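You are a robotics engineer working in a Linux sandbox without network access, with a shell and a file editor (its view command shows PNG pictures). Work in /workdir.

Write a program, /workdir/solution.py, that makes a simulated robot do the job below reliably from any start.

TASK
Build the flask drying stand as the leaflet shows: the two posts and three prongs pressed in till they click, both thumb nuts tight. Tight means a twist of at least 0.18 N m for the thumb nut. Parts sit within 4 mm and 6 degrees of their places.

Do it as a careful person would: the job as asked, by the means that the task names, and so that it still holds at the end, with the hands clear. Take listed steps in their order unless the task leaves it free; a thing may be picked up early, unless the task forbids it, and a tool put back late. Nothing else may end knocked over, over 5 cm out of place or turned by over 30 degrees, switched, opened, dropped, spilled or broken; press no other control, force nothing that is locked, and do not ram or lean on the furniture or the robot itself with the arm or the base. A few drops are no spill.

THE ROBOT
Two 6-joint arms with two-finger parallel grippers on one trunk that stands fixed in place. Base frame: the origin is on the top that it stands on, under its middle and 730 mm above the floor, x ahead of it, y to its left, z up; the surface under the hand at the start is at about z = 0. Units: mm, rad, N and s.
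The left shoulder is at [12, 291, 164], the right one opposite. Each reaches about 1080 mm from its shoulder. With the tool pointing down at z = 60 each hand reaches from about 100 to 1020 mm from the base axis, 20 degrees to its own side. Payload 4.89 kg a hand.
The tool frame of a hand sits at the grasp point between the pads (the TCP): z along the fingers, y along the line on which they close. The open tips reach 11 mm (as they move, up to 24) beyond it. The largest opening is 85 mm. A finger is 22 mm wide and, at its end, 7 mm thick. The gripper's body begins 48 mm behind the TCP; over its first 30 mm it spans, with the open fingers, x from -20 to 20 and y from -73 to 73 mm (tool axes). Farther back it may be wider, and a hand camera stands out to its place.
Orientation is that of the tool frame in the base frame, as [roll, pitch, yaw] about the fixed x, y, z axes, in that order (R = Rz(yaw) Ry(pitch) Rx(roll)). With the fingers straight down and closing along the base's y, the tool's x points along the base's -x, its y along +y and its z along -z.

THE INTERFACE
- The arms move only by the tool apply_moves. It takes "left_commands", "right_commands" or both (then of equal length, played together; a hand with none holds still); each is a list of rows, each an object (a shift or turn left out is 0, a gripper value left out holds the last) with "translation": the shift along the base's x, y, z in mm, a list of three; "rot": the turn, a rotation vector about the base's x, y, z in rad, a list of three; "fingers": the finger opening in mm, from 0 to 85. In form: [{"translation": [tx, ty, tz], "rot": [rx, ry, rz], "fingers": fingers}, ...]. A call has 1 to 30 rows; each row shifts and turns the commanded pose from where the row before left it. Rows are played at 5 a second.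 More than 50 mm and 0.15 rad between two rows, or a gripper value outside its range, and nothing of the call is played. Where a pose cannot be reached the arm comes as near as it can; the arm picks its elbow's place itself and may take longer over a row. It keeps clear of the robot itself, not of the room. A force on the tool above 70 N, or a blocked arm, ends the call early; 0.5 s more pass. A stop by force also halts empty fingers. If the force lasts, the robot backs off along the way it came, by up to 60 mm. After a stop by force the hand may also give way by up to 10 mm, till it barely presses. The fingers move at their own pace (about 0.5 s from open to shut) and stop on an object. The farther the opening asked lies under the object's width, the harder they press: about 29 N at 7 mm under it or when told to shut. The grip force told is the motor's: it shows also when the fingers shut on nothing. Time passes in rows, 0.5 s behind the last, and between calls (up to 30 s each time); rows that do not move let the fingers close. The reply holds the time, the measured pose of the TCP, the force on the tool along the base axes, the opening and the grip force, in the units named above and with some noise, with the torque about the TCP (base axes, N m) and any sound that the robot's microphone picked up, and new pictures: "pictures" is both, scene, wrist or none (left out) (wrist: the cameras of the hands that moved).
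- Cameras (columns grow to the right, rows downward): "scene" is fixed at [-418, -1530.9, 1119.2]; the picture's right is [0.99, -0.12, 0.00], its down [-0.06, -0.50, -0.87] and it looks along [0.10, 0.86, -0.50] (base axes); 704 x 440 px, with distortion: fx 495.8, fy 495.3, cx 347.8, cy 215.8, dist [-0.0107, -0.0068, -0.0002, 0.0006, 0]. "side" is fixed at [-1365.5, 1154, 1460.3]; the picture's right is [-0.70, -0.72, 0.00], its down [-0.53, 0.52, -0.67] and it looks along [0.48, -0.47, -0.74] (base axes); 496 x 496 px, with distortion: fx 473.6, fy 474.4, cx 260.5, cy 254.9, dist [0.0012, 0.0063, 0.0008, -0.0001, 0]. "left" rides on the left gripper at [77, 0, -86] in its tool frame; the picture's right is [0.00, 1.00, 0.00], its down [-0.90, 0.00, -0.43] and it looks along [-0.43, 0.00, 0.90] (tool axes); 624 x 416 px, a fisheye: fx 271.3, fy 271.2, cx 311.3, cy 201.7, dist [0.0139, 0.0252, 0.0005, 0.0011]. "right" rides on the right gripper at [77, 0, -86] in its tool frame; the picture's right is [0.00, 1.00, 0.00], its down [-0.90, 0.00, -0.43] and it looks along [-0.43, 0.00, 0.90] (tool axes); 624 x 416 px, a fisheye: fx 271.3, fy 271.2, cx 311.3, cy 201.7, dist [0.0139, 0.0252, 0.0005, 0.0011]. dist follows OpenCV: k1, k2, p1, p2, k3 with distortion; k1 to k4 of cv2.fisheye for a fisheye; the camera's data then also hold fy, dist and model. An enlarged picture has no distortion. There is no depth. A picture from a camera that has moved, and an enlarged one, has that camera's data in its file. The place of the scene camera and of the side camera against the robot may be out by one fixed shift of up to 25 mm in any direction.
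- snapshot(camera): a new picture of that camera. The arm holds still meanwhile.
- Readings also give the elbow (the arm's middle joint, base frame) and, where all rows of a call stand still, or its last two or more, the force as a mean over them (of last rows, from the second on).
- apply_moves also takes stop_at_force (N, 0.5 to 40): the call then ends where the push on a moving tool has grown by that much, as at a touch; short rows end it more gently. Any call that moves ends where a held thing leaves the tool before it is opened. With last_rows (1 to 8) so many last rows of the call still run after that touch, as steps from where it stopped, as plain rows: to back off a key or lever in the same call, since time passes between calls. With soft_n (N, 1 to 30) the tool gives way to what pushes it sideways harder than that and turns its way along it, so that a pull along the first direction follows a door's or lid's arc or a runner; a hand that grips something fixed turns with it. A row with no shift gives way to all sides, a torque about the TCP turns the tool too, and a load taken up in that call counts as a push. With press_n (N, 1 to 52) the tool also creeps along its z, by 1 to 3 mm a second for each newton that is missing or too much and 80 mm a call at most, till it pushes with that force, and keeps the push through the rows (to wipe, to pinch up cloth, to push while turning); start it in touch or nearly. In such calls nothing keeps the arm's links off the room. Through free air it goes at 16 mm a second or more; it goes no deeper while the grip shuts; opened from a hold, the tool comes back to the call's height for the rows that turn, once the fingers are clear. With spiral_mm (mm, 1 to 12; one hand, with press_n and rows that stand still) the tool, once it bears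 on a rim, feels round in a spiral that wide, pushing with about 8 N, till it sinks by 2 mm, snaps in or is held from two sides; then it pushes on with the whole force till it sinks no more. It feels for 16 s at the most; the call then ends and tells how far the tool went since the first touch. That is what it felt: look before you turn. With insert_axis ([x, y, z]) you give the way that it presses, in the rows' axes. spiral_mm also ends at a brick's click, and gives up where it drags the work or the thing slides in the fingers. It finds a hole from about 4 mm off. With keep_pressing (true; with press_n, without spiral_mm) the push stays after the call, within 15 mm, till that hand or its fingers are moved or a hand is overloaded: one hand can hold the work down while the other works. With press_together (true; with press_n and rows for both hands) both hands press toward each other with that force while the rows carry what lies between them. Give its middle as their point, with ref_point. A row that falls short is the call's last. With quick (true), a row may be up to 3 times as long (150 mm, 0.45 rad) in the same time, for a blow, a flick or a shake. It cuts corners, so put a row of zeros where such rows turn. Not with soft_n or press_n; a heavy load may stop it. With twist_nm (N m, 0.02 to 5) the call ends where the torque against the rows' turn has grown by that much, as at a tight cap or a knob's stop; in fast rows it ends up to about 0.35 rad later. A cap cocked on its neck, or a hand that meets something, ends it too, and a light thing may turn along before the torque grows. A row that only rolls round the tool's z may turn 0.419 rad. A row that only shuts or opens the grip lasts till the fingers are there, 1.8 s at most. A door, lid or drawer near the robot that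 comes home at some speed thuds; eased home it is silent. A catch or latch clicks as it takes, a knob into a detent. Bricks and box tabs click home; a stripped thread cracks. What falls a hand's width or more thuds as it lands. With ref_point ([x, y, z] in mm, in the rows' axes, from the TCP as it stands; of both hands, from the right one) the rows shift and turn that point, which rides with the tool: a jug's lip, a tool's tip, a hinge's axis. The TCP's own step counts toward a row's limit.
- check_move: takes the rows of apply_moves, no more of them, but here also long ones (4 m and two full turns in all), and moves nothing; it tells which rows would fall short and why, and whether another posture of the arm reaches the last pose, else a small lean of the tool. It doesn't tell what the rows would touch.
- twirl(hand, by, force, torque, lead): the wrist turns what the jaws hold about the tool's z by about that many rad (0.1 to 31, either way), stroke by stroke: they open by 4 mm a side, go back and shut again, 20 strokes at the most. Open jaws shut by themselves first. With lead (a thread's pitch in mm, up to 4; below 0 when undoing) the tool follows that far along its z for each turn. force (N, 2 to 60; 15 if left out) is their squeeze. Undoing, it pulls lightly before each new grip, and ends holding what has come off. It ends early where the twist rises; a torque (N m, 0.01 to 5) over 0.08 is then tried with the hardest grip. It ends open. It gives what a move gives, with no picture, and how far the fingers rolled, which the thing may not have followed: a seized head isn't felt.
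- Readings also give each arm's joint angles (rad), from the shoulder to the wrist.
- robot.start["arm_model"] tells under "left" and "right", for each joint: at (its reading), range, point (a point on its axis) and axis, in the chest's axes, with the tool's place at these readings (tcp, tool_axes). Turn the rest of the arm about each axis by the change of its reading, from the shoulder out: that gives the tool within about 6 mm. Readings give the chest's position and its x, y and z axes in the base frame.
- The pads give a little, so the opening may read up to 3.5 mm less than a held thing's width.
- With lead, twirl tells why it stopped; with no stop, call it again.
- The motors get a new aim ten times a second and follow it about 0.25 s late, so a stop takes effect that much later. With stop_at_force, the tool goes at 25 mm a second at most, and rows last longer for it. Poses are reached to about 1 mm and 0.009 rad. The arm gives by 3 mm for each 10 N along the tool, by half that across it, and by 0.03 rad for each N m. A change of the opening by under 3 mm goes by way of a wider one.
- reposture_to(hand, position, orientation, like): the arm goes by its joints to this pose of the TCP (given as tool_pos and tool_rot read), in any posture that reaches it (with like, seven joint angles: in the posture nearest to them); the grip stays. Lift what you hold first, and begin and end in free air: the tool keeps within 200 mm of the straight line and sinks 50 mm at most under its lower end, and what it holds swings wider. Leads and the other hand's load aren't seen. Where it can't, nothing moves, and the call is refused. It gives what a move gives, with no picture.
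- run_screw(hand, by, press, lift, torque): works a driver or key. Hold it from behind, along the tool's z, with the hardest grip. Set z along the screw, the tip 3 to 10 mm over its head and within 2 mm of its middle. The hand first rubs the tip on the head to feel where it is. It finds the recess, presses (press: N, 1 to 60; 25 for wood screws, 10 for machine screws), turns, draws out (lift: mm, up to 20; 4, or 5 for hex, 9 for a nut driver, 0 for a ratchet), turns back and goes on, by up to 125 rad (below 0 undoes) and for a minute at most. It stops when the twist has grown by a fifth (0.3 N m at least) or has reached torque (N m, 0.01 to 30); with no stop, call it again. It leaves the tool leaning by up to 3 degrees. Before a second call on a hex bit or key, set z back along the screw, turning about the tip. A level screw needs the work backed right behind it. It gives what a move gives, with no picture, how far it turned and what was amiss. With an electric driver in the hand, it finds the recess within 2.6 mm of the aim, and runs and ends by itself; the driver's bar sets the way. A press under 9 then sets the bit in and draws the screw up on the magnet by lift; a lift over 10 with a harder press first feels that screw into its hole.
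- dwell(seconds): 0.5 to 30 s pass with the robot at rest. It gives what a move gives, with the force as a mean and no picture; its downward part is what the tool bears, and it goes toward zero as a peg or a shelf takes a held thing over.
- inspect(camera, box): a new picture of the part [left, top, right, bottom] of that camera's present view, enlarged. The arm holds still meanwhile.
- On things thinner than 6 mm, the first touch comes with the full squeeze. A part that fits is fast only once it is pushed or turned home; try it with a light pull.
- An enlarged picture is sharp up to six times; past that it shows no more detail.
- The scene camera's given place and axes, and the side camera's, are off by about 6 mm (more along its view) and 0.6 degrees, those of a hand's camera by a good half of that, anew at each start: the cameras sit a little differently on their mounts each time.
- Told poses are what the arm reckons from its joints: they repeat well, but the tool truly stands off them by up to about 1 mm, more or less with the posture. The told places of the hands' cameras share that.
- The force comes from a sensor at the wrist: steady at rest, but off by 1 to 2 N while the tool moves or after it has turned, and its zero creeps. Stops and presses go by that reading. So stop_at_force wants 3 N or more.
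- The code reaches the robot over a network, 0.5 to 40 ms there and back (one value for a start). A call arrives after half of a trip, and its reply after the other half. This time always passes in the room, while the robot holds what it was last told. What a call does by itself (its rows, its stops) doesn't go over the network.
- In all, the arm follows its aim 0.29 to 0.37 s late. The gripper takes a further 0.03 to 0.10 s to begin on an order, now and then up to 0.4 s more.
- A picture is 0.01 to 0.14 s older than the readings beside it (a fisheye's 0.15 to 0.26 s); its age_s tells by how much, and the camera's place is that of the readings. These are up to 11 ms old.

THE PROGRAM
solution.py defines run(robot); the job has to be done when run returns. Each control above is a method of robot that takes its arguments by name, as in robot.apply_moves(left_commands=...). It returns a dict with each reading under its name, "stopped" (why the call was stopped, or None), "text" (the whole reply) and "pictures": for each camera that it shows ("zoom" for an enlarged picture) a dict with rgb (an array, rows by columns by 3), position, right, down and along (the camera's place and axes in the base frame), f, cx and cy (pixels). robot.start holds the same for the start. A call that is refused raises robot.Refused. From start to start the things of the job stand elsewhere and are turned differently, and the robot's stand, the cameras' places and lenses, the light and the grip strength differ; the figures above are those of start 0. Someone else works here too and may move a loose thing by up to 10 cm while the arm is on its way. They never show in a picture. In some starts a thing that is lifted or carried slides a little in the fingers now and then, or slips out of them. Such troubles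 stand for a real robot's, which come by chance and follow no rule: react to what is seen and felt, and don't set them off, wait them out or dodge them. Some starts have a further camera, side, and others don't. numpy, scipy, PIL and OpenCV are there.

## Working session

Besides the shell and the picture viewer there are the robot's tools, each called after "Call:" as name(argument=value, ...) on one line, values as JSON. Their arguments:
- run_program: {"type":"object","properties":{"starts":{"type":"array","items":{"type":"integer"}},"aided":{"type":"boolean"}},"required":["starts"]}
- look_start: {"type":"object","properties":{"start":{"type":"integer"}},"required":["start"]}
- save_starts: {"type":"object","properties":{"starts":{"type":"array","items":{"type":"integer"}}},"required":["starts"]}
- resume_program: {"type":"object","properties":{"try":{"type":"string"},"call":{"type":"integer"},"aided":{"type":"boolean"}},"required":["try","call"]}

Start 0 reads:
t: 0.0
left_tool_pos: [553.2, 91.8, 274.1]
left_tool_rot: [3.141, 0.0, -3.141]
left_ft_force: [0.0, 0.0, 0.0]
left_wrist_torque: [0.0, 0.0, 0.0]
left_finger_gap: 85.3
left_finger_force: 0.0
left_joint angles: [0.358, 0.213, 0.0, 1.518, 1.733, 1.571, 0.358]
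left_elbow: [142.1, 382.0, 579.0]
right_tool_pos: [549.1, -380.9, 327.1]
right_tool_rot: [-3.138, 0.001, 3.141]
right_ft_force: [0.0, 0.0, 0.0]
right_wrist_torque: [0.0, 0.0, 0.0]
right_finger_gap: 85.3
right_finger_force: 0.2
right_joint angles: [-0.195, -0.047, 0.0, 1.667, 1.623, 1.573, -0.195]
right_elbow: [42.0, -409.1, 589.0]
chest position: [0.0, -0.2, 164.0]
chest axes: [[1.0, -0.0002, 0.0], [0.0002, 1.0, 0.0], [0.0, 0.0, 1.0]]
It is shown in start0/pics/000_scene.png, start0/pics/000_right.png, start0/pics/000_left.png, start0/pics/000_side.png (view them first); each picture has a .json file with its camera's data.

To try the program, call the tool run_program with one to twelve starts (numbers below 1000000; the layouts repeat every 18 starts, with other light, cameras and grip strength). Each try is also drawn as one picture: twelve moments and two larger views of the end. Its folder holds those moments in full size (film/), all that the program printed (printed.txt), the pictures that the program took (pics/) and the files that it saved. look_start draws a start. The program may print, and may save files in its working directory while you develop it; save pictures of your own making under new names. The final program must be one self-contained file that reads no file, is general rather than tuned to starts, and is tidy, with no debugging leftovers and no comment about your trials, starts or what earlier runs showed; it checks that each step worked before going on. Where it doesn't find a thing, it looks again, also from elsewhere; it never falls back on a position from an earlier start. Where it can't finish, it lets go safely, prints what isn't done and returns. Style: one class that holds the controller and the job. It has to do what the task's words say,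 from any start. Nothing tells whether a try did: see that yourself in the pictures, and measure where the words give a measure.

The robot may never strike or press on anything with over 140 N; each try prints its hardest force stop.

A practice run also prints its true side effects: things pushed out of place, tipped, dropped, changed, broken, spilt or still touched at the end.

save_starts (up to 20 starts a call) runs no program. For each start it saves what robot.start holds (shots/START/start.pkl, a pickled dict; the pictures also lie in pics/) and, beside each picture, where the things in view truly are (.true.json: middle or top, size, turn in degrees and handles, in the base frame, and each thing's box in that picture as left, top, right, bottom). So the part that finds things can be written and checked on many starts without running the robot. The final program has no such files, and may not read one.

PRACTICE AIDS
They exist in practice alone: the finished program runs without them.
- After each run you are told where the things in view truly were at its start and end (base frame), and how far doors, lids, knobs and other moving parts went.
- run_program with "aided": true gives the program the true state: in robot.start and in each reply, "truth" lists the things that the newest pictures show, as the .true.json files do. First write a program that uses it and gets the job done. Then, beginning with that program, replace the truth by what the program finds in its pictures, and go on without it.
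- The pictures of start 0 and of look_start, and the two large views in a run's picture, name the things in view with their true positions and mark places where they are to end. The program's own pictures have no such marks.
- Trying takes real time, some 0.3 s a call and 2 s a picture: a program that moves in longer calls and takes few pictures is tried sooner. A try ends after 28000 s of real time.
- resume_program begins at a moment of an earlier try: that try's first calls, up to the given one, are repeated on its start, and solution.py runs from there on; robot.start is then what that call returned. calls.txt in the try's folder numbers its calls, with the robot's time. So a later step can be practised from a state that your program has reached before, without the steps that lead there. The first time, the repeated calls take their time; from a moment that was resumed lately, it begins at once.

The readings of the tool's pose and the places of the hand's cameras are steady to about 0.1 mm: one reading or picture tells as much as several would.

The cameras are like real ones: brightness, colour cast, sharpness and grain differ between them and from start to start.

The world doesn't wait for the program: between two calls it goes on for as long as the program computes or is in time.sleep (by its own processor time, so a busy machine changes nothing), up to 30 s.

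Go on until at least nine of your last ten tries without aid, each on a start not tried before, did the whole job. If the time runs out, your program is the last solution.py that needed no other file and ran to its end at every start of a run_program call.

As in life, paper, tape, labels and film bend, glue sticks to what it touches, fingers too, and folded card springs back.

```bash
cd /workdir; ls -laR . | head -50; cat start0/pics/*.json; nproc; python3 -c "import cv2, scipy, numpy; print(cv2.__version__, scipy.__version__, numpy.__version__)"
```

```text
.:
total 16
drwxr-xr-x  4 agent agent 4096 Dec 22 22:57 .
drwxr-xr-x 22 root  root  4096 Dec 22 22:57 ..
drwxr-xr-x  2 agent agent 4096 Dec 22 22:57 pics
drwxr-xr-x  3 agent agent 4096 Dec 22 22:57 start0

./pics:
total 8
drwxr-xr-x 2 agent agent 4096 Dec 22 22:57 .
drwxr-xr-x 4 agent agent 4096 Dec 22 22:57 ..

./start0:
total 12
drwxr-xr-x 3 agent agent 4096 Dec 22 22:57 .
drwxr-xr-x 4 agent agent 4096 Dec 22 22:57 ..
drwxr-xr-x 2 agent agent 4096 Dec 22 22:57 pics

./start0/pics:
total 1832
drwxr-xr-x 2 agent agent   4096 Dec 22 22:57 .
drwxr-xr-x 3 agent agent   4096 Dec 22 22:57 ..
-rw-r--r-- 1 agent agent    268 Jan  1  1970 000_left.json
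-rw-r--r-- 1 agent agent 444193 Jan  1  1970 000_left.png
-rw-r--r-- 1 agent agent    270 Jan  1  1970 000_right.json
-rw-r--r-- 1 agent agent 413783 Jan  1  1970 000_right.png
-rw-r--r-- 1 agent agent    278 Jan  1  1970 000_scene.json
-rw-r--r-- 1 agent agent 544034 Jan  1  1970 000_scene.png
-rw-r--r-- 1 agent agent    278 Jan  1  1970 000_side.json
-rw-r--r-- 1 agent agent 439726 Jan  1  1970 000_side.png
{"position": [476.4, 92.3, 359.9], "right": [-0.0001, 1.0, -0.0014], "down": [0.9031, 0.0007, 0.4295], "along": [0.4295, -0.0012, -0.9031], "f": 271.3, "cx": 311.3, "cy": 201.7, "fy": 271.2, "dist": [0.0139, 0.0252, 0.0005, 0.0011], "model": "fisheye", "age_s": 0.217}{"position": [471.9, -380.9, 413.9], "right": [-0.0003, 1.0, -0.0032], "down": [0.9025, 0.0017, 0.4308], "along": [0.4308, -0.0027, -0.9025], "f": 271.3, "cx": 311.3, "cy": 201.7, "fy": 271.2, "dist": [0.0139, 0.0252, 0.0005, 0.0011], "model": "fisheye", "age_s": 0.223}{"position": [-418.0, -1530.9, 1119.2], "right": [0.993, -0.1185, 0.0], "down": [-0.0593, -0.4967, -0.8659], "along": [0.1026, 0.8598, -0.5002], "f": 495.8, "cx": 347.8, "cy": 215.8, "fy": 495.3, "dist": [-0.0107, -0.0068, -0.0002, 0.0006, 0], "model": "radial", "age_s": 0.047}{"position": [-1365.5, 1154.0, 1460.3], "right": [-0.6985, -0.7156, 0.0], "down": [-0.5328, 0.5201, -0.6675], "along": [0.4776, -0.4663, -0.7446], "f": 473.6, "cx": 260.5, "cy": 254.9, "fy": 474.4, "dist": [0.0012, 0.0063, 0.0008, -0.0001, 0], "model": "radial", "age_s": 0.027}2
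4.12.0 1.16.1 2.3.5
```

View /workdir/start0/pics/000_scene.png

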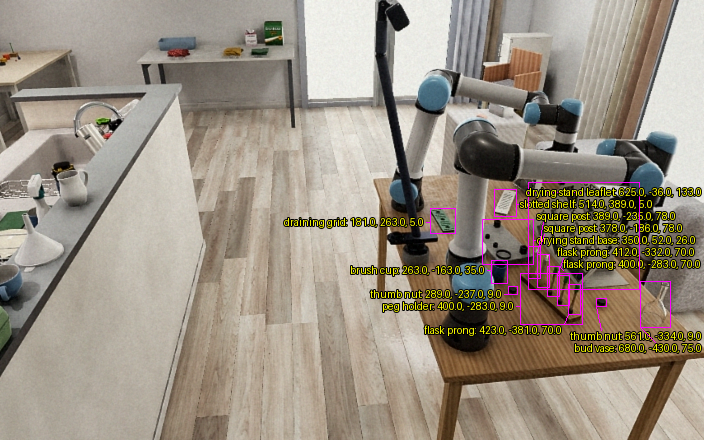

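View /workdir/start0/pics/000_right.png

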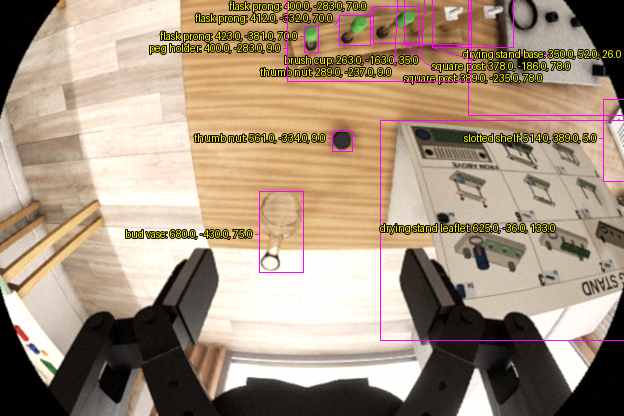

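View /workdir/start0/pics/000_left.png

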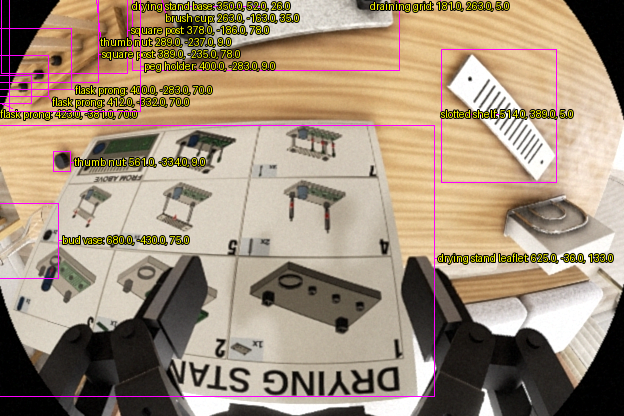

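View /workdir/start0/pics/000_side.png

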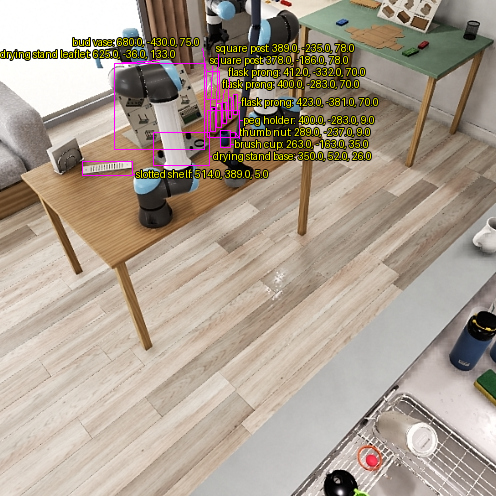

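Call:
save_starts(starts=[0,1,2,3,4,5,6,7,8,9,10,11,12,13,14,15,16,17])

```text
shots/0: start.pkl, pics/000_scene.true.json, pics/000_right.true.json, pics/000_left.true.json, pics/000_side.true.json
shots/1: start.pkl, pics/000_scene.true.json, pics/000_right.true.json, pics/000_left.true.json, pics/000_side.true.json
shots/2: start.pkl, pics/000_scene.true.json, pics/000_right.true.json, pics/000_left.true.json, pics/000_side.true.json
shots/3: start.pkl, pics/000_scene.true.json, pics/000_right.true.json, pics/000_left.true.json, pics/000_side.true.json
shots/4: start.pkl, pics/000_scene.true.json, pics/000_right.true.json, pics/000_left.true.json, pics/000_side.true.json
shots/5: start.pkl, pics/000_scene.true.json, pics/000_right.true.json, pics/000_left.true.json, pics/000_side.true.json
shots/6: start.pkl, pics/000_scene.true.json, pics/000_right.true.json, pics/000_left.true.json, pics/000_side.true.json
shots/7: start.pkl, pics/000_scene.true.json, pics/000_right.true.json, pics/000_left.true.json, pics/000_side.true.json
shots/8: start.pkl, pics/000_scene.true.json, pics/000_right.true.json, pics/000_left.true.json, pics/000_side.true.json
shots/9: start.pkl, pics/000_scene.true.json, pics/000_right.true.json, pics/000_left.true.json, pics/000_side.true.json
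shots/10: start.pkl, pics/000_scene.true.json, pics/000_right.true.json, pics/000_left.true.json, pics/000_side.true.json
shots/11: start.pkl, pics/000_scene.true.json, pics/000_right.true.json, pics/000_left.true.json, pics/000_side.true.json
shots/12: start.pkl, pics/000_scene.true.json, pics/000_right.true.json, pics/000_left.true.json, pics/000_side.true.json
shots/13: start.pkl, pics/000_scene.true.json, pics/000_right.true.json, pics/000_left.true.json, pics/000_side.true.json
shots/14: start.pkl, pics/000_scene.true.json, pics/000_right.true.json, pics/000_left.true.json, pics/000_side.true.json
shots/15: start.pkl, pics/000_scene.true.json, pics/000_right.true.json, pics/000_left.true.json, pics/000_side.true.json
shots/16: start.pkl, pics/000_scene.true.json, pics/000_right.true.json, pics/000_left.true.json, pics/000_side.true.json
shots/17: start.pkl, pics/000_scene.true.json, pics/000_right.true.json, pics/000_left.true.json, pics/000_side.true.json
```

```bash
cd /workdir; ls -R shots/0; cat shots/0/pics/000_scene.true.json; echo; python3 -c "
import pickle
d=pickle.load(open('shots/0/start.pkl','rb'))
for k,v in d.items():
    if k=='pictures':
        for c,p in v.items(): print(c,{a:(b.shape if a=='rgb' else b) for a,b in p.items()})
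    else: print(k,repr(v))
"
```

```text
shots/0:
pics
start.pkl

shots/0/pics:
000_left.json
000_left.png
000_left.true.json
000_right.json
000_right.png
000_right.true.json
000_scene.json
000_scene.png
000_scene.true.json
000_side.json
000_side.png
000_side.true.json
{"time_s": 0.0, "things": [{"name": "drying stand base", "centre": [350.0, 52.0, 26.0], "size": [260.0, 150.0, 52.0], "yaw": -82.0, "tilt": 0, "foot_top_z": [0.0, 52.0], "box": [482, 219, 533, 264]}, {"name": "draining grid", "centre": [181.0, 263.0, 5.0], "size": [182.0, 56.0, 10.0], "yaw": -87.0, "tilt": 0, "foot_top_z": [0.0, 10.0], "box": [430, 208, 455, 233]}, {"name": "slotted shelf", "centre": [514.0, 389.0, 5.0], "size": [236.0, 56.0, 10.0], "yaw": -123.0, "tilt": 0, "foot_top_z": [0.0, 10.0], "box": [494, 189, 516, 216]}, {"name": "brush cup", "centre": [263.0, -163.0, 35.0], "size": [48.0, 48.0, 70.0], "yaw": -110.0, "tilt": 0, "foot_top_z": [0.0, 70.0], "box": [491, 260, 507, 283]}, {"name": "flask prong", "centre": [400.0, -283.0, 70.0], "size": [16.0, 16.0, 128.0], "yaw": -77.0, "tilt": 0, "foot_top_z": [6.0, 134.0], "box": [547, 266, 559, 296]}, {"name": "flask prong", "centre": [412.0, -332.0, 70.0], "size": [16.0, 16.0, 128.0], "yaw": -77.0, "tilt": 0, "foot_top_z": [6.0, 134.0], "box": [557, 275, 569, 305]}, {"name": "flask prong", "centre": [423.0, -381.0, 70.0], "size": [16.0, 16.0, 128.0], "yaw": -77.0, "tilt": 0, "foot_top_z": [6.0, 134.0], "box": [568, 284, 580, 314]}, {"name": "square post", "centre": [378.0, -186.0, 78.0], "size": [14.0, 14.0, 146.0], "yaw": -77.0, "tilt": 0, "foot_top_z": [5.0, 151.0], "box": [528, 246, 540, 278]}, {"name": "thumb nut", "centre": [289.0, -237.0, 9.0], "size": [28.0, 28.0, 18.0], "yaw": -122.0, "tilt": 0, "foot_top_z": [0.0, 18.0], "box": [508, 286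, 517, 294]}, {"name": "square post", "centre": [389.0, -235.0, 78.0], "size": [14.0, 14.0, 146.0], "yaw": -77.0, "tilt": 0, "foot_top_z": [5.0, 151.0], "box": [537, 254, 549, 287]}, {"name": "thumb nut", "centre": [561.0, -334.0, 9.0], "size": [28.0, 28.0, 18.0], "yaw": 146.0, "tilt": 0, "foot_top_z": [0.0, 18.0], "box": [596, 298, 606, 306]}, {"name": "drying stand leaflet", "centre": [625.0, -36.0, 133.0], "size": [420.0, 193.0, 265.0], "yaw": -90.0, "tilt": 0, "foot_top_z": [0.0, 265.0], "box": [528, 182, 639, 289]}, {"name": "bud vase", "centre": [680.0, -430.0, 75.0], "size": [69.0, 69.0, 150.0], "yaw": -90.0, "tilt": 0, "foot_top_z": [0.0, 150.0], "box": [640, 281, 670, 327]}, {"name": "peg holder", "centre": [400.0, -283.0, 9.0], "size": [250.0, 50.0, 18.0], "yaw": -77.0, "tilt": 0, "foot_top_z": [0.0, 19.0], "box": [520, 273, 582, 324]}]}
stopped None
text 't: 0.0\nleft_tool_pos: [553.2, 91.8, 274.1]\nleft_tool_rot: [3.141, 0.0, -3.141]\nleft_ft_force: [0.0, 0.0, 0.0]\nleft_wrist_torque: [0.0, 0.0, 0.0]\nleft_finger_gap: 85.3\nleft_finger_force: 0.0\nleft_joint angles: [0.358, 0.213, 0.0, 1.518, 1.733, 1.571, 0.358]\nleft_elbow: [142.1, 382.0, 579.0]\nright_tool_pos: [549.1, -380.9, 327.1]\nright_tool_rot: [-3.138, 0.001, 3.141]\nright_ft_force: [0.0, 0.0, 0.0]\nright_wrist_torque: [0.0, 0.0, 0.0]\nright_finger_gap: 85.3\nright_finger_force: 0.2\nright_joint angles: [-0.195, -0.047, 0.0, 1.667, 1.623, 1.573, -0.195]\nright_elbow: [42.0, -409.1, 589.0]\nchest position: [0.0, -0.2, 164.0]\nchest axes: [[1.0, -0.0002, 0.0], [0.0002, 1.0, 0.0], [0.0, 0.0, 1.0]]'
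t 0.0
left_tool_pos [553.2, 91.8, 274.1]
left_tool_rot [3.141, 0.0, -3.141]
left_ft_force [0.0, 0.0, 0.0]
left_wrist_torque [0.0, 0.0, 0.0]
left_finger_gap 85.3
left_finger_force 0.0
left_joint angles [0.358, 0.213, 0.0, 1.518, 1.733, 1.571, 0.358]
left_elbow [142.1, 382.0, 579.0]
right_tool_pos [549.1, -380.9, 327.1]
right_tool_rot [-3.138, 0.001, 3.141]
right_ft_force [0.0, 0.0, 0.0]
right_wrist_torque [0.0, 0.0, 0.0]
right_finger_gap 85.3
right_finger_force 0.2
right_joint angles [-0.195, -0.047, 0.0, 1.667, 1.623, 1.573, -0.195]
right_elbow [42.0, -409.1, 589.0]
chest position [0.0, -0.2, 164.0]
chest axes [[1.0, -0.0002, 0.0], [0.0002, 1.0, 0.0], [0.0, 0.0, 1.0]]
scene {'position': array([ -418. , -1530.9,  1119.2]), 'right': array([ 0.993 , -0.1185,  0.    ]), 'down': array([-0.0593, -0.4967, -0.8659]), 'along': array([ 0.1026,  0.8598, -0.5002]), 'f': 495.8, 'cx': 347.8, 'cy': 215.8, 'fy': 495.3, 'dist': array([-0.0107, -0.0068, -0.0002,  0.0006,  0.    ]), 'model': 'radial', 'age_s': 0.047, 'rgb': (440, 704, 3)}
right {'position': array([ 471.9, -380.9,  413.9]), 'right': array([-3.0e-04,  1.0e+00, -3.2e-03]), 'down': array([0.9025, 0.0017, 0.4308]), 'along': array([ 0.4308, -0.0027, -0.9025]), 'f': 271.3, 'cx': 311.3, 'cy': 201.7, 'fy': 271.2, 'dist': array([0.0139, 0.0252, 0.0005, 0.0011]), 'model': 'fisheye', 'age_s': 0.223, 'rgb': (416, 624, 3)}
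left {'position': array([476.4,  92.3, 359.9]), 'right': array([-1.0e-04,  1.0e+00, -1.4e-03]), 'down': array([9.031e-01, 7.000e-04, 4.295e-01]), 'along': array([ 0.4295, -0.0012, -0.9031]), 'f': 271.3, 'cx': 311.3, 'cy': 201.7, 'fy': 271.2, 'dist': array([0.0139, 0.0252, 0.0005, 0.0011]), 'model': 'fisheye', 'age_s': 0.217, 'rgb': (416, 624, 3)}
side {'position': array([-1365.5,  1154. ,  1460.3]), 'right': array([-0.6985, -0.7156,  0.    ]), 'down': array([-0.5328,  0.5201, -0.6675]), 'along': array([ 0.4776, -0.4663, -0.7446]), 'f': 473.6, 'cx': 260.5, 'cy': 254.9, 'fy': 474.4, 'dist': array([ 0.0012,  0.0063,  0.0008, -0.0001,  0.    ]), 'model': 'radial', 'age_s': 0.027, 'rgb': (496, 496, 3)}
arm_model {'left': {'at': [0.35849, 0.21345, 0.0, 1.51913, 1.73276, 1.57027, 0.35832], 'range': [[-2.96706, 2.96706], [-1.65806, 1.95477], [0.0, 0.0], [0.03491, 2.86234], [-1.15192, 4.76475], [-2.96706, 2.96706], [-3.05433, 3.05433]], 'point': [[60.0, 420.0, 0.0], [11.6, 290.8, 0.0], [11.6, 290.8, 0.0], [141.8, 381.9, 415.4], [504.1, 246.2, 352.3], [459.6, 127.2, 352.3], [553.2, 92.1, 252.3]], 'axis': [[0.0, 0.0, -1.0], [0.3508, 0.9364, 0.0], [0.0, 0.0, 0.0], [0.3508, 0.9364, 0.0], [-0.3508, -0.9364, 0.0], [0.9364, -0.3508, 0.0003], [-0.0001, 0.0005, 1.0]], 'slides': [False, False, False, False, False, False, False], 'tcp': [553.2, 92.0, 110.3], 'tool_axes': [[-1.0, 0.0002, -0.0001], [0.0002, 1.0, -0.0005], [0.0001, -0.0005, -1.0]]}, 'right': {'at': [-0.19565, -0.0466, 0.0, 1.66731, 1.62263, 1.57307, -0.19583], 'range': [[-2.96706, 2.96706], [-1.65806, 1.95477], [0.0, 0.0], [0.03491, 2.86234], [-1.15192, 4.76475], [-2.96706, 2.96706], [-3.05433, 3.05433]], 'point': [[60.0, -420.0, 0.0], [86.8, -284.6, 0.0], [86.8, -284.6, 0.0], [41.9, -409.3, 424.6], [426.0, -485.4, 405.0], [450.7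, -360.8, 405.0], [548.9, -380.5, 305.2]], 'axis': [[0.0, 0.0, 1.0], [0.1944, 0.9809, 0.0], [0.0, 0.0, 0.0], [0.1944, 0.9809, 0.0], [-0.1944, -0.9809, 0.0], [-0.9809, 0.1944, -0.0019], [0.0014, -0.0027, -1.0]], 'slides': [False, False, False, False, False, False, False], 'tcp': [549.1, -380.9, 163.2], 'tool_axes': [[-1.0, -0.0001, -0.0014], [-0.0001, 1.0, -0.0027], [0.0014, -0.0027, -1.0]]}}
```

```bash
cd /workdir; cat > truth.py <<'E'
import json,glob,pickle,sys
def things(s):
    out=[]
    for f in sorted(glob.glob(f'shots/{s}/pics/*.true.json')):
        for t in json.load(open(f))['things']:
            if not any(t['name']==o['name'] and t['centre']==o['centre'] for o in out): out.append(t)
    return sorted(out,key=lambda t:t['name'])
if __name__=='__main__':
  for s in sys.argv[1:]:
    d=pickle.load(open(f'shots/{s}/start.pkl','rb'))
    print('==',s,d['left_tool_pos'],d['right_tool_pos'],d['chest position'],list(d['pictures']), d['pictures']['scene']['position'])
    for t in things(s): print('  ',t['name'],t['centre'],t['size'],t['yaw'], {k:v for k,v in t.items() if k not in('name','centre','size','yaw','box','foot_top_z','tilt')} or '')
E
python3 truth.py $(seq 0 17)
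```

```text
== 0 [553.2, 91.8, 274.1] [549.1, -380.9, 327.1] [0.0, -0.2, 164.0] ['scene', 'right', 'left', 'side'] [ -418.  -1530.9  1119.2]
   brush cup [263.0, -163.0, 35.0] [48.0, 48.0, 70.0] -110.0 
   bud vase [680.0, -430.0, 75.0] [69.0, 69.0, 150.0] -90.0 
   draining grid [181.0, 263.0, 5.0] [182.0, 56.0, 10.0] -87.0 
   drying stand base [350.0, 52.0, 26.0] [260.0, 150.0, 52.0] -82.0 
   drying stand leaflet [625.0, -36.0, 133.0] [420.0, 193.0, 265.0] -90.0 
   flask prong [400.0, -283.0, 70.0] [16.0, 16.0, 128.0] -77.0 
   flask prong [412.0, -332.0, 70.0] [16.0, 16.0, 128.0] -77.0 
   flask prong [423.0, -381.0, 70.0] [16.0, 16.0, 128.0] -77.0 
   peg holder [400.0, -283.0, 9.0] [250.0, 50.0, 18.0] -77.0 
   slotted shelf [514.0, 389.0, 5.0] [236.0, 56.0, 10.0] -123.0 
   square post [378.0, -186.0, 78.0] [14.0, 14.0, 146.0] -77.0 
   square post [389.0, -235.0, 78.0] [14.0, 14.0, 146.0] -77.0 
   thumb nut [289.0, -237.0, 9.0] [28.0, 28.0, 18.0] -122.0 
   thumb nut [561.0, -334.0, 9.0] [28.0, 28.0, 18.0] 146.0 
== 1 [546.8, 125.3, 296.8] [667.7, -349.1, 262.7] [0.0, 0.1, 163.9] ['scene', 'right', 'left', 'side'] [1168.6   56.2 1402.3]
   brush cup [356.0, -412.0, 35.0] [48.0, 48.0, 70.0] 150.0 
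   bud vase [680.0, -430.0, 75.0] [69.0, 69.0, 150.0] -90.0 
   draining grid [132.0, 230.0, 5.0] [182.0, 56.0, 10.0] -97.0 
   drying stand base [353.0, 95.0, 26.0] [260.0, 150.0, 52.0] -95.0 
   drying stand leaflet [637.0, -6.0, 133.0] [420.0, 193.0, 265.0] -89.0 
   flask prong [448.0, -221.0, 70.0] [16.0, 16.0, 128.0] -76.0 
   flask prong [460.0, -270.0, 70.0] [16.0, 16.0, 128.0] -76.0 
   flask prong [472.0, -318.0, 70.0] [16.0, 16.0, 128.0] -76.0 
   peg holder [448.0, -221.0, 9.0] [250.0, 50.0, 18.0] -76.0 
   slotted shelf [419.0, 437.0, 5.0] [236.0, 56.0, 10.0] 49.0 
   square post [423.0, -124.0, 78.0] [14.0, 14.0, 146.0] -76.0 
   square post [435.0, -173.0, 78.0] [14.0, 14.0, 146.0] -76.0 
   thumb nut [165.0, -242.0, 9.0] [28.0, 28.0, 18.0] 44.0 
   thumb nut [243.0, -106.0, 9.0] [28.0, 28.0, 18.0] -88.0 
== 2 [474.4, -19.1, 264.2] [464.8, -448.2, 268.9] [-0.2, -0.0, 163.9] ['scene', 'right', 'left', 'side'] [ 355.9  335.6 1434.8]
   brush cup [63.0, -189.0, 35.0] [48.0, 48.0, 70.0] 87.0 
   bud vase [580.0, -530.0, 75.0] [69.0, 69.0, 150.0] -90.0 
   draining grid [103.0, 235.0, 5.0] [182.0, 56.0, 10.0] 98.0 
   drying stand base [279.0, -29.0, 26.0] [260.0, 150.0, 52.0] -68.0 
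   drying stand leaflet [550.0, -32.0, 133.0] [420.0, 193.0, 265.0] -91.0 
   flask prong [257.0, -352.0, 70.0] [16.0, 16.0, 128.0] -97.0 
   flask prong [250.0, -402.0, 70.0] [16.0, 16.0, 128.0] -97.0 
   flask prong [244.0, -451.0, 70.0] [16.0, 16.0, 128.0] -97.0 
   peg holder [257.0, -352.0, 9.0] [250.0, 50.0, 18.0] -97.0 
   slotted shelf [366.0, 257.0, 5.0] [236.0, 56.0, 10.0] -103.0 
   square post [269.0, -253.0, 78.0] [14.0, 14.0, 146.0] -97.0 
   square post [263.0, -302.0, 78.0] [14.0, 14.0, 146.0] -97.0 
   thumb nut [85.0, 31.0, 9.0] [28.0, 28.0, 18.0] -146.0 
   thumb nut [410.0, -270.0, 9.0] [28.0, 28.0, 18.0] -18.0 
== 3 [536.8, 163.3, 291.1] [520.8, -328.9, 346.0] [-0.0, -0.3, 163.9] ['scene', 'right', 'left', 'side'] [1403.2 -433.8 1428.8]
   brush cup [435.0, -50.0, 35.0] [48.0, 48.0, 70.0] 14.0 
   bud vase [680.0, -430.0, 75.0] [69.0, 69.0, 150.0] -90.0 
   draining grid [254.0, 349.0, 5.0] [182.0, 56.0, 10.0] 14.0 
   drying stand base [169.0, 81.0, 26.0] [260.0, 150.0, 52.0] -96.0 
   drying stand leaflet [644.0, 79.0, 133.0] [420.0, 193.0, 265.0] -91.0 
   flask prong [472.0, -255.0, 70.0] [16.0, 16.0, 128.0] -93.0 
   flask prong [469.0, -305.0, 70.0] [16.0, 16.0, 128.0] -93.0 
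   flask prong [466.0, -355.0, 70.0] [16.0, 16.0, 128.0] -93.0 
   paper napkins [670.0, 510.0, 66.0] [147.0, 37.0, 124.0] -78.0 
   peg holder [472.0, -255.0, 9.0] [250.0, 50.0, 18.0] -93.0 
   slotted shelf [352.0, 119.0, 5.0] [236.0, 56.0, 10.0] 68.0 
   square post [477.0, -155.0, 78.0] [14.0, 14.0, 146.0] -93.0 
   square post [475.0, -205.0, 78.0] [14.0, 14.0, 146.0] -93.0 
   thumb nut [484.0, 135.0, 9.0] [28.0, 28.0, 18.0] -121.0 
   thumb nut [263.0, -186.0, 9.0] [28.0, 28.0, 18.0] -94.0 
== 4 [556.7, 67.8, 352.5] [555.6, -370.4, 293.7] [-0.1, 0.1, 164.3] ['scene', 'right', 'left', 'side'] [ 258.6  698.3 1462.1]
   brush cup [161.0, -304.0, 35.0] [48.0, 48.0, 70.0] -153.0 
   bud vase [680.0, -430.0, 75.0] [69.0, 69.0, 150.0] -90.0 
   draining grid [143.0, 299.0, 5.0] [182.0, 56.0, 10.0] 165.0 
   drying stand base [229.0, 46.0, 26.0] [260.0, 150.0, 52.0] 76.0 
   drying stand leaflet [623.0, 79.0, 133.0] [420.0, 193.0, 265.0] -86.0 
   flask prong [432.0, -266.0, 70.0] [16.0, 16.0, 128.0] -75.0 
   flask prong [445.0, -314.0, 70.0] [16.0, 16.0, 128.0] -75.0 
   flask prong [458.0, -362.0, 70.0] [16.0, 16.0, 128.0] -75.0 
   peg holder [432.0, -266.0, 9.0] [250.0, 50.0, 18.0] -75.0 
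   slotted shelf [446.0, 429.0, 5.0] [236.0, 56.0, 10.0] 30.0 
   square post [405.0, -169.0, 78.0] [14.0, 14.0, 146.0] -75.0 
   square post [418.0, -217.0, 78.0] [14.0, 14.0, 146.0] -75.0 
   thumb nut [357.0, -479.0, 9.0] [28.0, 28.0, 18.0] 1.0 
   thumb nut [399.0, -58.0, 9.0] [28.0, 28.0, 18.0] -161.0 
== 5 [510.3, 235.0, 311.6] [536.2, -165.3, 280.2] [0.1, 0.1, 164.2] ['scene', 'right', 'left', 'side'] [ -959.5 -1163.8  1493.5]
   brush cup [448.0, -329.0, 35.0] [48.0, 48.0, 70.0] 97.0 
   bud vase [580.0, -430.0, 75.0] [69.0, 69.0, 150.0] -90.0 
   draining grid [74.0, 247.0, 5.0] [182.0, 56.0, 10.0] -103.0 
   drying stand base [265.0, 63.0, 26.0] [260.0, 150.0, 52.0] -71.0 
   drying stand leaflet [503.0, 97.0, 133.0] [420.0, 193.0, 265.0] -90.0 
   flask prong [323.0, -235.0, 70.0] [16.0, 16.0, 128.0] -91.0 
   flask prong [323.0, -285.0, 70.0] [16.0, 16.0, 128.0] -91.0 
   flask prong [322.0, -335.0, 70.0] [16.0, 16.0, 128.0] -91.0 
   napkin holder [570.0, 510.0, 47.0] [150.0, 55.0, 93.0] -78.0 
   paper napkins [570.0, 510.0, 66.0] [147.0, 37.0, 124.0] -78.0 
   peg holder [323.0, -235.0, 9.0] [250.0, 50.0, 18.0] -91.0 
   slotted shelf [334.0, 449.0, 5.0] [236.0, 56.0, 10.0] 143.0 
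   square post [324.0, -135.0, 78.0] [14.0, 14.0, 146.0] -91.0 
   square post [324.0, -185.0, 78.0] [14.0, 14.0, 146.0] -91.0 
   thumb nut [105.0, 113.0, 9.0] [28.0, 28.0, 18.0] -155.0 
   thumb nut [106.0, -70.0, 9.0] [28.0, 28.0, 18.0] -77.0 
== 6 [547.3, 123.9, 350.0] [598.7, -499.0, 341.7] [0.1, 0.0, 164.0] ['scene', 'right', 'left', 'side'] [-84.8  13.8 816.1]
   brush cup [328.0, -346.0, 35.0] [48.0, 48.0, 70.0] 63.0 
   bud vase [680.0, -480.0, 75.0] [69.0, 69.0, 150.0] -90.0 
   draining grid [168.0, 277.0, 5.0] [182.0, 56.0, 10.0] -76.0 
   drying stand base [255.0, 13.0, 26.0] [260.0, 150.0, 52.0] -27.0 
   drying stand leaflet [635.0, -108.0, 133.0] [420.0, 193.0, 265.0] -93.0 
   flask prong [466.0, -221.0, 70.0] [16.0, 16.0, 128.0] -95.0 
   flask prong [461.0, -271.0, 70.0] [16.0, 16.0, 128.0] -95.0 
   flask prong [456.0, -321.0, 70.0] [16.0, 16.0, 128.0] -95.0 
   slotted shelf [483.0, 280.0, 5.0] [236.0, 56.0, 10.0] 3.0 
   square post [475.0, -122.0, 78.0] [14.0, 14.0, 146.0] -95.0 
   square post [471.0, -171.0, 78.0] [14.0, 14.0, 146.0] -95.0 
   thumb nut [228.0, -173.0, 9.0] [28.0, 28.0, 18.0] 96.0 
   thumb nut [151.0, -166.0, 9.0] [28.0, 28.0, 18.0] -33.0 
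== 7 [549.5, 241.8, 346.0] [538.5, -156.8, 303.1] [-0.0, 0.1, 164.0] ['scene', 'right', 'left', 'side'] [-1350.8  1229.4  1485.3]
   brush cup [199.0, 59.0, 35.0] [48.0, 48.0, 70.0] -67.0 
   bud vase [630.0, -380.0, 75.0] [69.0, 69.0, 150.0] -90.0 
   draining grid [58.0, 180.0, 5.0] [182.0, 56.0, 10.0] -51.0 
   drying stand base [364.0, 174.0, 26.0] [260.0, 150.0, 52.0] 90.0 
   drying stand leaflet [581.0, 117.0, 133.0] [420.0, 193.0, 265.0] -87.0 
   flask prong [290.0, -100.0, 70.0] [16.0, 16.0, 128.0] -84.0 
   flask prong [295.0, -149.0, 70.0] [16.0, 16.0, 128.0] -84.0 
   flask prong [300.0, -199.0, 70.0] [16.0, 16.0, 128.0] -84.0 
   paper napkins [620.0, 560.0, 66.0] [147.0, 37.0, 124.0] -78.0 
   peg holder [290.0, -100.0, 9.0] [250.0, 50.0, 18.0] -84.0 
   slotted shelf [376.0, 498.0, 5.0] [236.0, 56.0, 10.0] 125.0 
   square post [281.0, 0.0, 78.0] [14.0, 14.0, 146.0] -84.0 
   square post [285.0, -50.0, 78.0] [14.0, 14.0, 146.0] -84.0 
   thumb nut [222.0, -337.0, 9.0] [28.0, 28.0, 18.0] 52.0 
   thumb nut [209.0, -14.0, 9.0] [28.0, 28.0, 18.0] -79.0 
== 8 [542.2, 145.8, 286.6] [564.1, -320.3, 306.5] [0.1, -0.1, 164.0] ['scene', 'right', 'left', 'side'] [-111.3 1363.2 1066.9]
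   brush cup [480.0, 6.0, 35.0] [48.0, 48.0, 70.0] -168.0 
   bud vase [680.0, -430.0, 75.0] [69.0, 69.0, 150.0] -90.0 
   draining grid [171.0, 284.0, 5.0] [182.0, 56.0, 10.0] -156.0 
   drying stand base [264.0, 65.0, 26.0] [260.0, 150.0, 52.0] 37.0 
   drying stand leaflet [644.0, 69.0, 133.0] [420.0, 193.0, 265.0] -94.0 
   flask prong [458.0, -244.0, 70.0] [16.0, 16.0, 128.0] -74.0 
   flask prong [472.0, -292.0, 70.0] [16.0, 16.0, 128.0] -74.0 
   flask prong [485.0, -340.0, 70.0] [16.0, 16.0, 128.0] -74.0 
   paper napkins [670.0, 510.0, 66.0] [147.0, 37.0, 124.0] -78.0 
   peg holder [458.0, -244.0, 9.0] [250.0, 50.0, 18.0] -74.0 
   slotted shelf [453.0, 346.0, 5.0] [236.0, 56.0, 10.0] -72.0 
   square post [430.0, -148.0, 78.0] [14.0, 14.0, 146.0] -74.0 
   square post [444.0, -196.0, 78.0] [14.0, 14.0, 146.0] -74.0 
   thumb nut [482.0, 96.0, 9.0] [28.0, 28.0, 18.0] -79.0 
   thumb nut [308.0, -288.0, 9.0] [28.0, 28.0, 18.0] -43.0 
== 9 [540.8, 150.3, 347.0] [508.8, -236.1, 281.7] [0.1, -0.1, 164.0] ['scene', 'right', 'left', 'side'] [1208.2  211.8 1109.8]
   brush cup [143.0, 36.0, 35.0] [48.0, 48.0, 70.0] -159.0 
   bud vase [630.0, -380.0, 75.0] [69.0, 69.0, 150.0] -90.0 
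   draining grid [284.0, 428.0, 5.0] [182.0, 56.0, 10.0] -119.0 
   drying stand base [336.0, 147.0, 26.0] [260.0, 150.0, 52.0] -112.0 
   drying stand leaflet [591.0, 159.0, 133.0] [420.0, 193.0, 265.0] -90.0 
   flask prong [342.0, -191.0, 70.0] [16.0, 16.0, 128.0] -71.0 
   flask prong [358.0, -238.0, 70.0] [16.0, 16.0, 128.0] -71.0 
   flask prong [374.0, -285.0, 70.0] [16.0, 16.0, 128.0] -71.0 
   peg holder [342.0, -191.0, 9.0] [250.0, 50.0, 18.0] -71.0 
   slotted shelf [85.0, 220.0, 5.0] [236.0, 56.0, 10.0] -94.0 
   square post [310.0, -96.0, 78.0] [14.0, 14.0, 146.0] -71.0 
   square post [326.0, -143.0, 78.0] [14.0, 14.0, 146.0] -71.0 
   thumb nut [121.0, -224.0, 9.0] [28.0, 28.0, 18.0] 55.0 
   thumb nut [505.0, -91.0, 9.0] [28.0, 28.0, 18.0] 9.0 
== 10 [554.1, 89.9, 323.2] [589.9, -437.1, 311.6] [0.2, 0.1, 164.0] ['scene', 'right', 'left', 'side'] [ -787.8 -1139.9  1056.1]
   brush cup [600.0, -308.0, 35.0] [48.0, 48.0, 70.0] 3.0 
   bud vase [680.0, -430.0, 75.0] [69.0, 69.0, 150.0] -90.0 
   draining grid [125.0, 248.0, 5.0] [182.0, 56.0, 10.0] -28.0 
   drying stand base [352.0, 126.0, 26.0] [260.0, 150.0, 52.0] -94.0 
   drying stand leaflet [585.0, 35.0, 133.0] [420.0, 193.0, 265.0] -82.0 
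   flask prong [370.0, -233.0, 70.0] [16.0, 16.0, 128.0] -109.0 
   flask prong [353.0, -281.0, 70.0] [16.0, 16.0, 128.0] -109.0 
   flask prong [337.0, -328.0, 70.0] [16.0, 16.0, 128.0] -109.0 
   peg holder [370.0, -233.0, 9.0] [250.0, 50.0, 18.0] -109.0 
   slotted shelf [454.0, 431.0, 5.0] [236.0, 56.0, 10.0] -90.0 
   square post [402.0, -139.0, 78.0] [14.0, 14.0, 146.0] -109.0 
   square post [386.0, -186.0, 78.0] [14.0, 14.0, 146.0] -109.0 
   thumb nut [193.0, -404.0, 9.0] [28.0, 28.0, 18.0] -15.0 
   thumb nut [180.0, -288.0, 9.0] [28.0, 28.0, 18.0] 138.0 
== 11 [551.5, -103.8, 250.1] [205.9, -926.6, 289.0] [-0.1, -0.2, 164.1] ['scene', 'right', 'left', 'side'] [1593.5  334.9 1341.6]
   brush cup [460.0, -579.0, 35.0] [48.0, 48.0, 70.0] -159.0 
   draining grid [88.0, 185.0, 5.0] [182.0, 56.0, 10.0] 43.0 
   drying stand base [272.0, -92.0, 26.0] [260.0, 150.0, 52.0] 128.0 
   drying stand leaflet [566.0, -191.0, 133.0] [420.0, 193.0, 265.0] -80.0 
   flask prong [305.0, -447.0, 70.0] [16.0, 16.0, 128.0] -109.0 
   flask prong [289.0, -494.0, 70.0] [16.0, 16.0, 128.0] -109.0 
   flask prong [273.0, -542.0, 70.0] [16.0, 16.0, 128.0] -109.0 
   slotted shelf [368.0, 228.0, 5.0] [236.0, 56.0, 10.0] -153.0 
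   square post [337.0, -352.0, 78.0] [14.0, 14.0, 146.0] -109.0 
   square post [321.0, -400.0, 78.0] [14.0, 14.0, 146.0] -109.0 
   thumb nut [191.0, -362.0, 9.0] [28.0, 28.0, 18.0] -75.0 
   thumb nut [70.0, -198.0, 9.0] [28.0, 28.0, 18.0] -80.0 
== 12 [532.3, 177.6, 349.4] [594.4, -290.0, 345.4] [-0.0, -0.1, 163.8] ['scene', 'right', 'left', 'side'] [ 364.3 -343.1 1471.6]
   brush cup [-30.0, -294.0, 35.0] [48.0, 48.0, 70.0] -8.0 
   bud vase [530.0, -380.0, 75.0] [69.0, 69.0, 150.0] -90.0 
   draining grid [-58.0, 257.0, 5.0] [182.0, 56.0, 10.0] 126.0 
   drying stand base [213.0, 85.0, 26.0] [260.0, 150.0, 52.0] -89.0 
   drying stand leaflet [503.0, 144.0, 133.0] [420.0, 193.0, 265.0] -89.0 
   flask prong [295.0, -192.0, 70.0] [16.0, 16.0, 128.0] -101.0 
   flask prong [285.0, -241.0, 70.0] [16.0, 16.0, 128.0] -101.0 
   flask prong [276.0, -290.0, 70.0] [16.0, 16.0, 128.0] -101.0 
   slotted shelf [262.0, 364.0, 5.0] [236.0, 56.0, 10.0] -60.0 
   square post [314.0, -94.0, 78.0] [14.0, 14.0, 146.0] -101.0 
   square post [304.0, -143.0, 78.0] [14.0, 14.0, 146.0] -101.0 
   thumb nut [161.0, -288.0, 9.0] [28.0, 28.0, 18.0] 23.0 
   thumb nut [93.0, 85.0, 9.0] [28.0, 28.0, 18.0] -168.0 
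== 13 [539.5, 154.2, 264.8] [467.2, -384.8, 325.9] [-0.1, -0.1, 163.8] ['scene', 'right', 'left', 'side'] [ 825.3   12.5 1092.6]
   brush cup [507.0, -125.0, 35.0] [48.0, 48.0, 70.0] 13.0 
   bud vase [680.0, -430.0, 75.0] [69.0, 69.0, 150.0] -90.0 
   draining grid [146.0, 205.0, 5.0] [182.0, 56.0, 10.0] -52.0 
   drying stand base [386.0, 80.0, 26.0] [260.0, 150.0, 52.0] -116.0 
   drying stand leaflet [653.0, 109.0, 133.0] [420.0, 193.0, 265.0] -90.0 
   flask prong [413.0, -240.0, 70.0] [16.0, 16.0, 128.0] -92.0 
   flask prong [411.0, -290.0, 70.0] [16.0, 16.0, 128.0] -92.0 
   flask prong [409.0, -340.0, 70.0] [16.0, 16.0, 128.0] -92.0 
   paper napkins [670.0, 510.0, 66.0] [147.0, 37.0, 124.0] -78.0 
   peg holder [413.0, -240.0, 9.0] [250.0, 50.0, 18.0] -92.0 
   slotted shelf [459.0, 363.0, 5.0] [236.0, 56.0, 10.0] -89.0 
   square post [416.0, -140.0, 78.0] [14.0, 14.0, 146.0] -92.0 
   square post [415.0, -190.0, 78.0] [14.0, 14.0, 146.0] -92.0 
   thumb nut [323.0, -372.0, 9.0] [28.0, 28.0, 18.0] -14.0 
   thumb nut [222.0, -93.0, 9.0] [28.0, 28.0, 18.0] -156.0 
== 14 [559.6, 44.5, 315.0] [549.9, -349.7, 287.5] [-0.1, -0.1, 163.9] ['scene', 'right', 'left', 'side'] [1426.2  581.4 1506.5]
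   brush cup [555.0, -180.0, 35.0] [48.0, 48.0, 70.0] -169.0 
   bud vase [680.0, -430.0, 75.0] [69.0, 69.0, 150.0] -90.0 
   draining grid [180.0, 336.0, 5.0] [182.0, 56.0, 10.0] -101.0 
   drying stand base [305.0, 68.0, 26.0] [260.0, 150.0, 52.0] -97.0 
   drying stand leaflet [583.0, 125.0, 133.0] [420.0, 193.0, 265.0] -82.0 
   flask prong [409.0, -270.0, 70.0] [16.0, 16.0, 128.0] -95.0 
   flask prong [404.0, -319.0, 70.0] [16.0, 16.0, 128.0] -95.0 
   flask prong [400.0, -369.0, 70.0] [16.0, 16.0, 128.0] -95.0 
   peg holder [409.0, -270.0, 9.0] [250.0, 50.0, 18.0] -95.0 
   slotted shelf [408.0, 386.0, 5.0] [236.0, 56.0, 10.0] -90.0 
   square post [418.0, -170.0, 78.0] [14.0, 14.0, 146.0] -95.0 
   square post [413.0, -220.0, 78.0] [14.0, 14.0, 146.0] -95.0 
   thumb nut [222.0, -285.0, 9.0] [28.0, 28.0, 18.0] -43.0 
   thumb nut [297.0, -237.0, 9.0] [28.0, 28.0, 18.0] 178.0 
== 15 [528.6, 189.5, 307.4] [519.8, -211.8, 349.2] [0.0, 0.1, 163.9] ['scene', 'right', 'left', 'side'] [-550.8 1691.6 1358. ]
   brush cup [464.0, 149.0, 35.0] [48.0, 48.0, 70.0] -55.0 
   bud vase [680.0, -330.0, 75.0] [69.0, 69.0, 150.0] -90.0 
   draining grid [205.0, 520.0, 5.0] [182.0, 56.0, 10.0] -159.0 
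   drying stand base [251.0, 156.0, 26.0] [260.0, 150.0, 52.0] 127.0 
   drying stand leaflet [635.0, 165.0, 133.0] [420.0, 193.0, 265.0] -89.0 
   flask prong [445.0, -176.0, 70.0] [16.0, 16.0, 128.0] -90.0 
   flask prong [445.0, -226.0, 70.0] [16.0, 16.0, 128.0] -90.0 
   flask prong [446.0, -276.0, 70.0] [16.0, 16.0, 128.0] -90.0 
   peg holder [445.0, -176.0, 9.0] [250.0, 50.0, 18.0] -90.0 
   slotted shelf [380.0, 499.0, 5.0] [236.0, 56.0, 10.0] 93.0 
   square post [444.0, -76.0, 78.0] [14.0, 14.0, 146.0] -90.0 
   square post [445.0, -126.0, 78.0] [14.0, 14.0, 146.0] -90.0 
   thumb nut [212.0, -201.0, 9.0] [28.0, 28.0, 18.0] -39.0 
   thumb nut [348.0, -220.0, 9.0] [28.0, 28.0, 18.0] 100.0 
== 16 [558.6, 54.2, 328.3] [501.7, -460.8, 246.5] [0.0, -0.2, 164.0] ['scene', 'right', 'left', 'side'] [-1784.4 -1355.7  1347.5]
   brush cup [133.0, -149.0, 35.0] [48.0, 48.0, 70.0] 8.0 
   bud vase [680.0, -530.0, 75.0] [69.0, 69.0, 150.0] -90.0 
   draining grid [205.0, 238.0, 5.0] [182.0, 56.0, 10.0] 144.0 
   drying stand base [283.0, 16.0, 26.0] [260.0, 150.0, 52.0] 18.0 
   drying stand leaflet [611.0, -93.0, 133.0] [420.0, 193.0, 265.0] -93.0 
   flask prong [425.0, -358.0, 70.0] [16.0, 16.0, 128.0] -84.0 
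   flask prong [431.0, -408.0, 70.0] [16.0, 16.0, 128.0] -84.0 
   flask prong [436.0, -458.0, 70.0] [16.0, 16.0, 128.0] -84.0 
   peg holder [425.0, -358.0, 9.0] [250.0, 50.0, 18.0] -84.0 
   slotted shelf [478.0, 291.0, 5.0] [236.0, 56.0, 10.0] -115.0 
   square post [415.0, -259.0, 78.0] [14.0, 14.0, 146.0] -84.0 
   square post [420.0, -309.0, 78.0] [14.0, 14.0, 146.0] -84.0 
   thumb nut [433.0, -126.0, 9.0] [28.0, 28.0, 18.0] 180.0 
   thumb nut [230.0, -162.0, 9.0] [28.0, 28.0, 18.0] -5.0 
== 17 [528.2, 188.8, 351.9] [491.5, -270.4, 296.5] [-0.0, -0.0, 163.9] ['scene', 'right', 'left', 'side'] [ 451.9  572.8 1463.2]
   brush cup [304.0, -294.0, 35.0] [48.0, 48.0, 70.0] -73.0 
   bud vase [680.0, -430.0, 75.0] [69.0, 69.0, 150.0] -90.0 
   draining grid [269.0, 381.0, 5.0] [182.0, 56.0, 10.0] 33.0 
   drying stand base [306.0, 105.0, 26.0] [260.0, 150.0, 52.0] 144.0 
   drying stand leaflet [634.0, 8.0, 133.0] [420.0, 193.0, 265.0] -89.0 
   flask prong [452.0, -225.0, 70.0] [16.0, 16.0, 128.0] -98.0 
   flask prong [445.0, -275.0, 70.0] [16.0, 16.0, 128.0] -98.0 
   flask prong [438.0, -324.0, 70.0] [16.0, 16.0, 128.0] -98.0 
   peg holder [452.0, -225.0, 9.0] [250.0, 50.0, 18.0] -98.0 
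   slotted shelf [530.0, 322.0, 5.0] [236.0, 56.0, 10.0] 15.0 
   square post [465.0, -126.0, 78.0] [14.0, 14.0, 146.0] -98.0 
   square post [459.0, -176.0, 78.0] [14.0, 14.0, 146.0] -98.0 
   thumb nut [310.0, -83.0, 9.0] [28.0, 28.0, 18.0] -94.0 
   thumb nut [281.0, -197.0, 9.0] [28.0, 28.0, 18.0] 9.0 
```

```bash
cd /workdir; mkdir -p v; python3 -c "
from PIL import Image
for cam,name in (('scene','scenes'),('left','lefts')):
  for part in (0,1):
    ims=[Image.open(f'shots/{s}/pics/000_{cam}.png') for s in range(part*9,part*9+9)]
    w=max(i.width for i in ims);h=max(i.height for i in ims)
    M=Image.new('RGB',(w*3,h*3))
    for k,i in enumerate(ims): M.paste(i,(k%3*w,k//3*h))
    M.save(f'v/{name}{part}.png'); print([i.size for i in ims])
"
```

```text
[(704, 440), (704, 440), (704, 440), (704, 440), (704, 440), (704, 440), (704, 440), (704, 440), (704, 440)]
[(704, 440), (704, 440), (704, 440), (704, 440), (704, 440), (704, 440), (704, 440), (704, 440), (704, 440)]
[(624, 416), (624, 416), (624, 416), (624, 416), (624, 416), (624, 416), (624, 416), (624, 416), (624, 416)]
[(624, 416), (624, 416), (624, 416), (624, 416), (624, 416), (624, 416), (624, 416), (624, 416), (624, 416)]
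```

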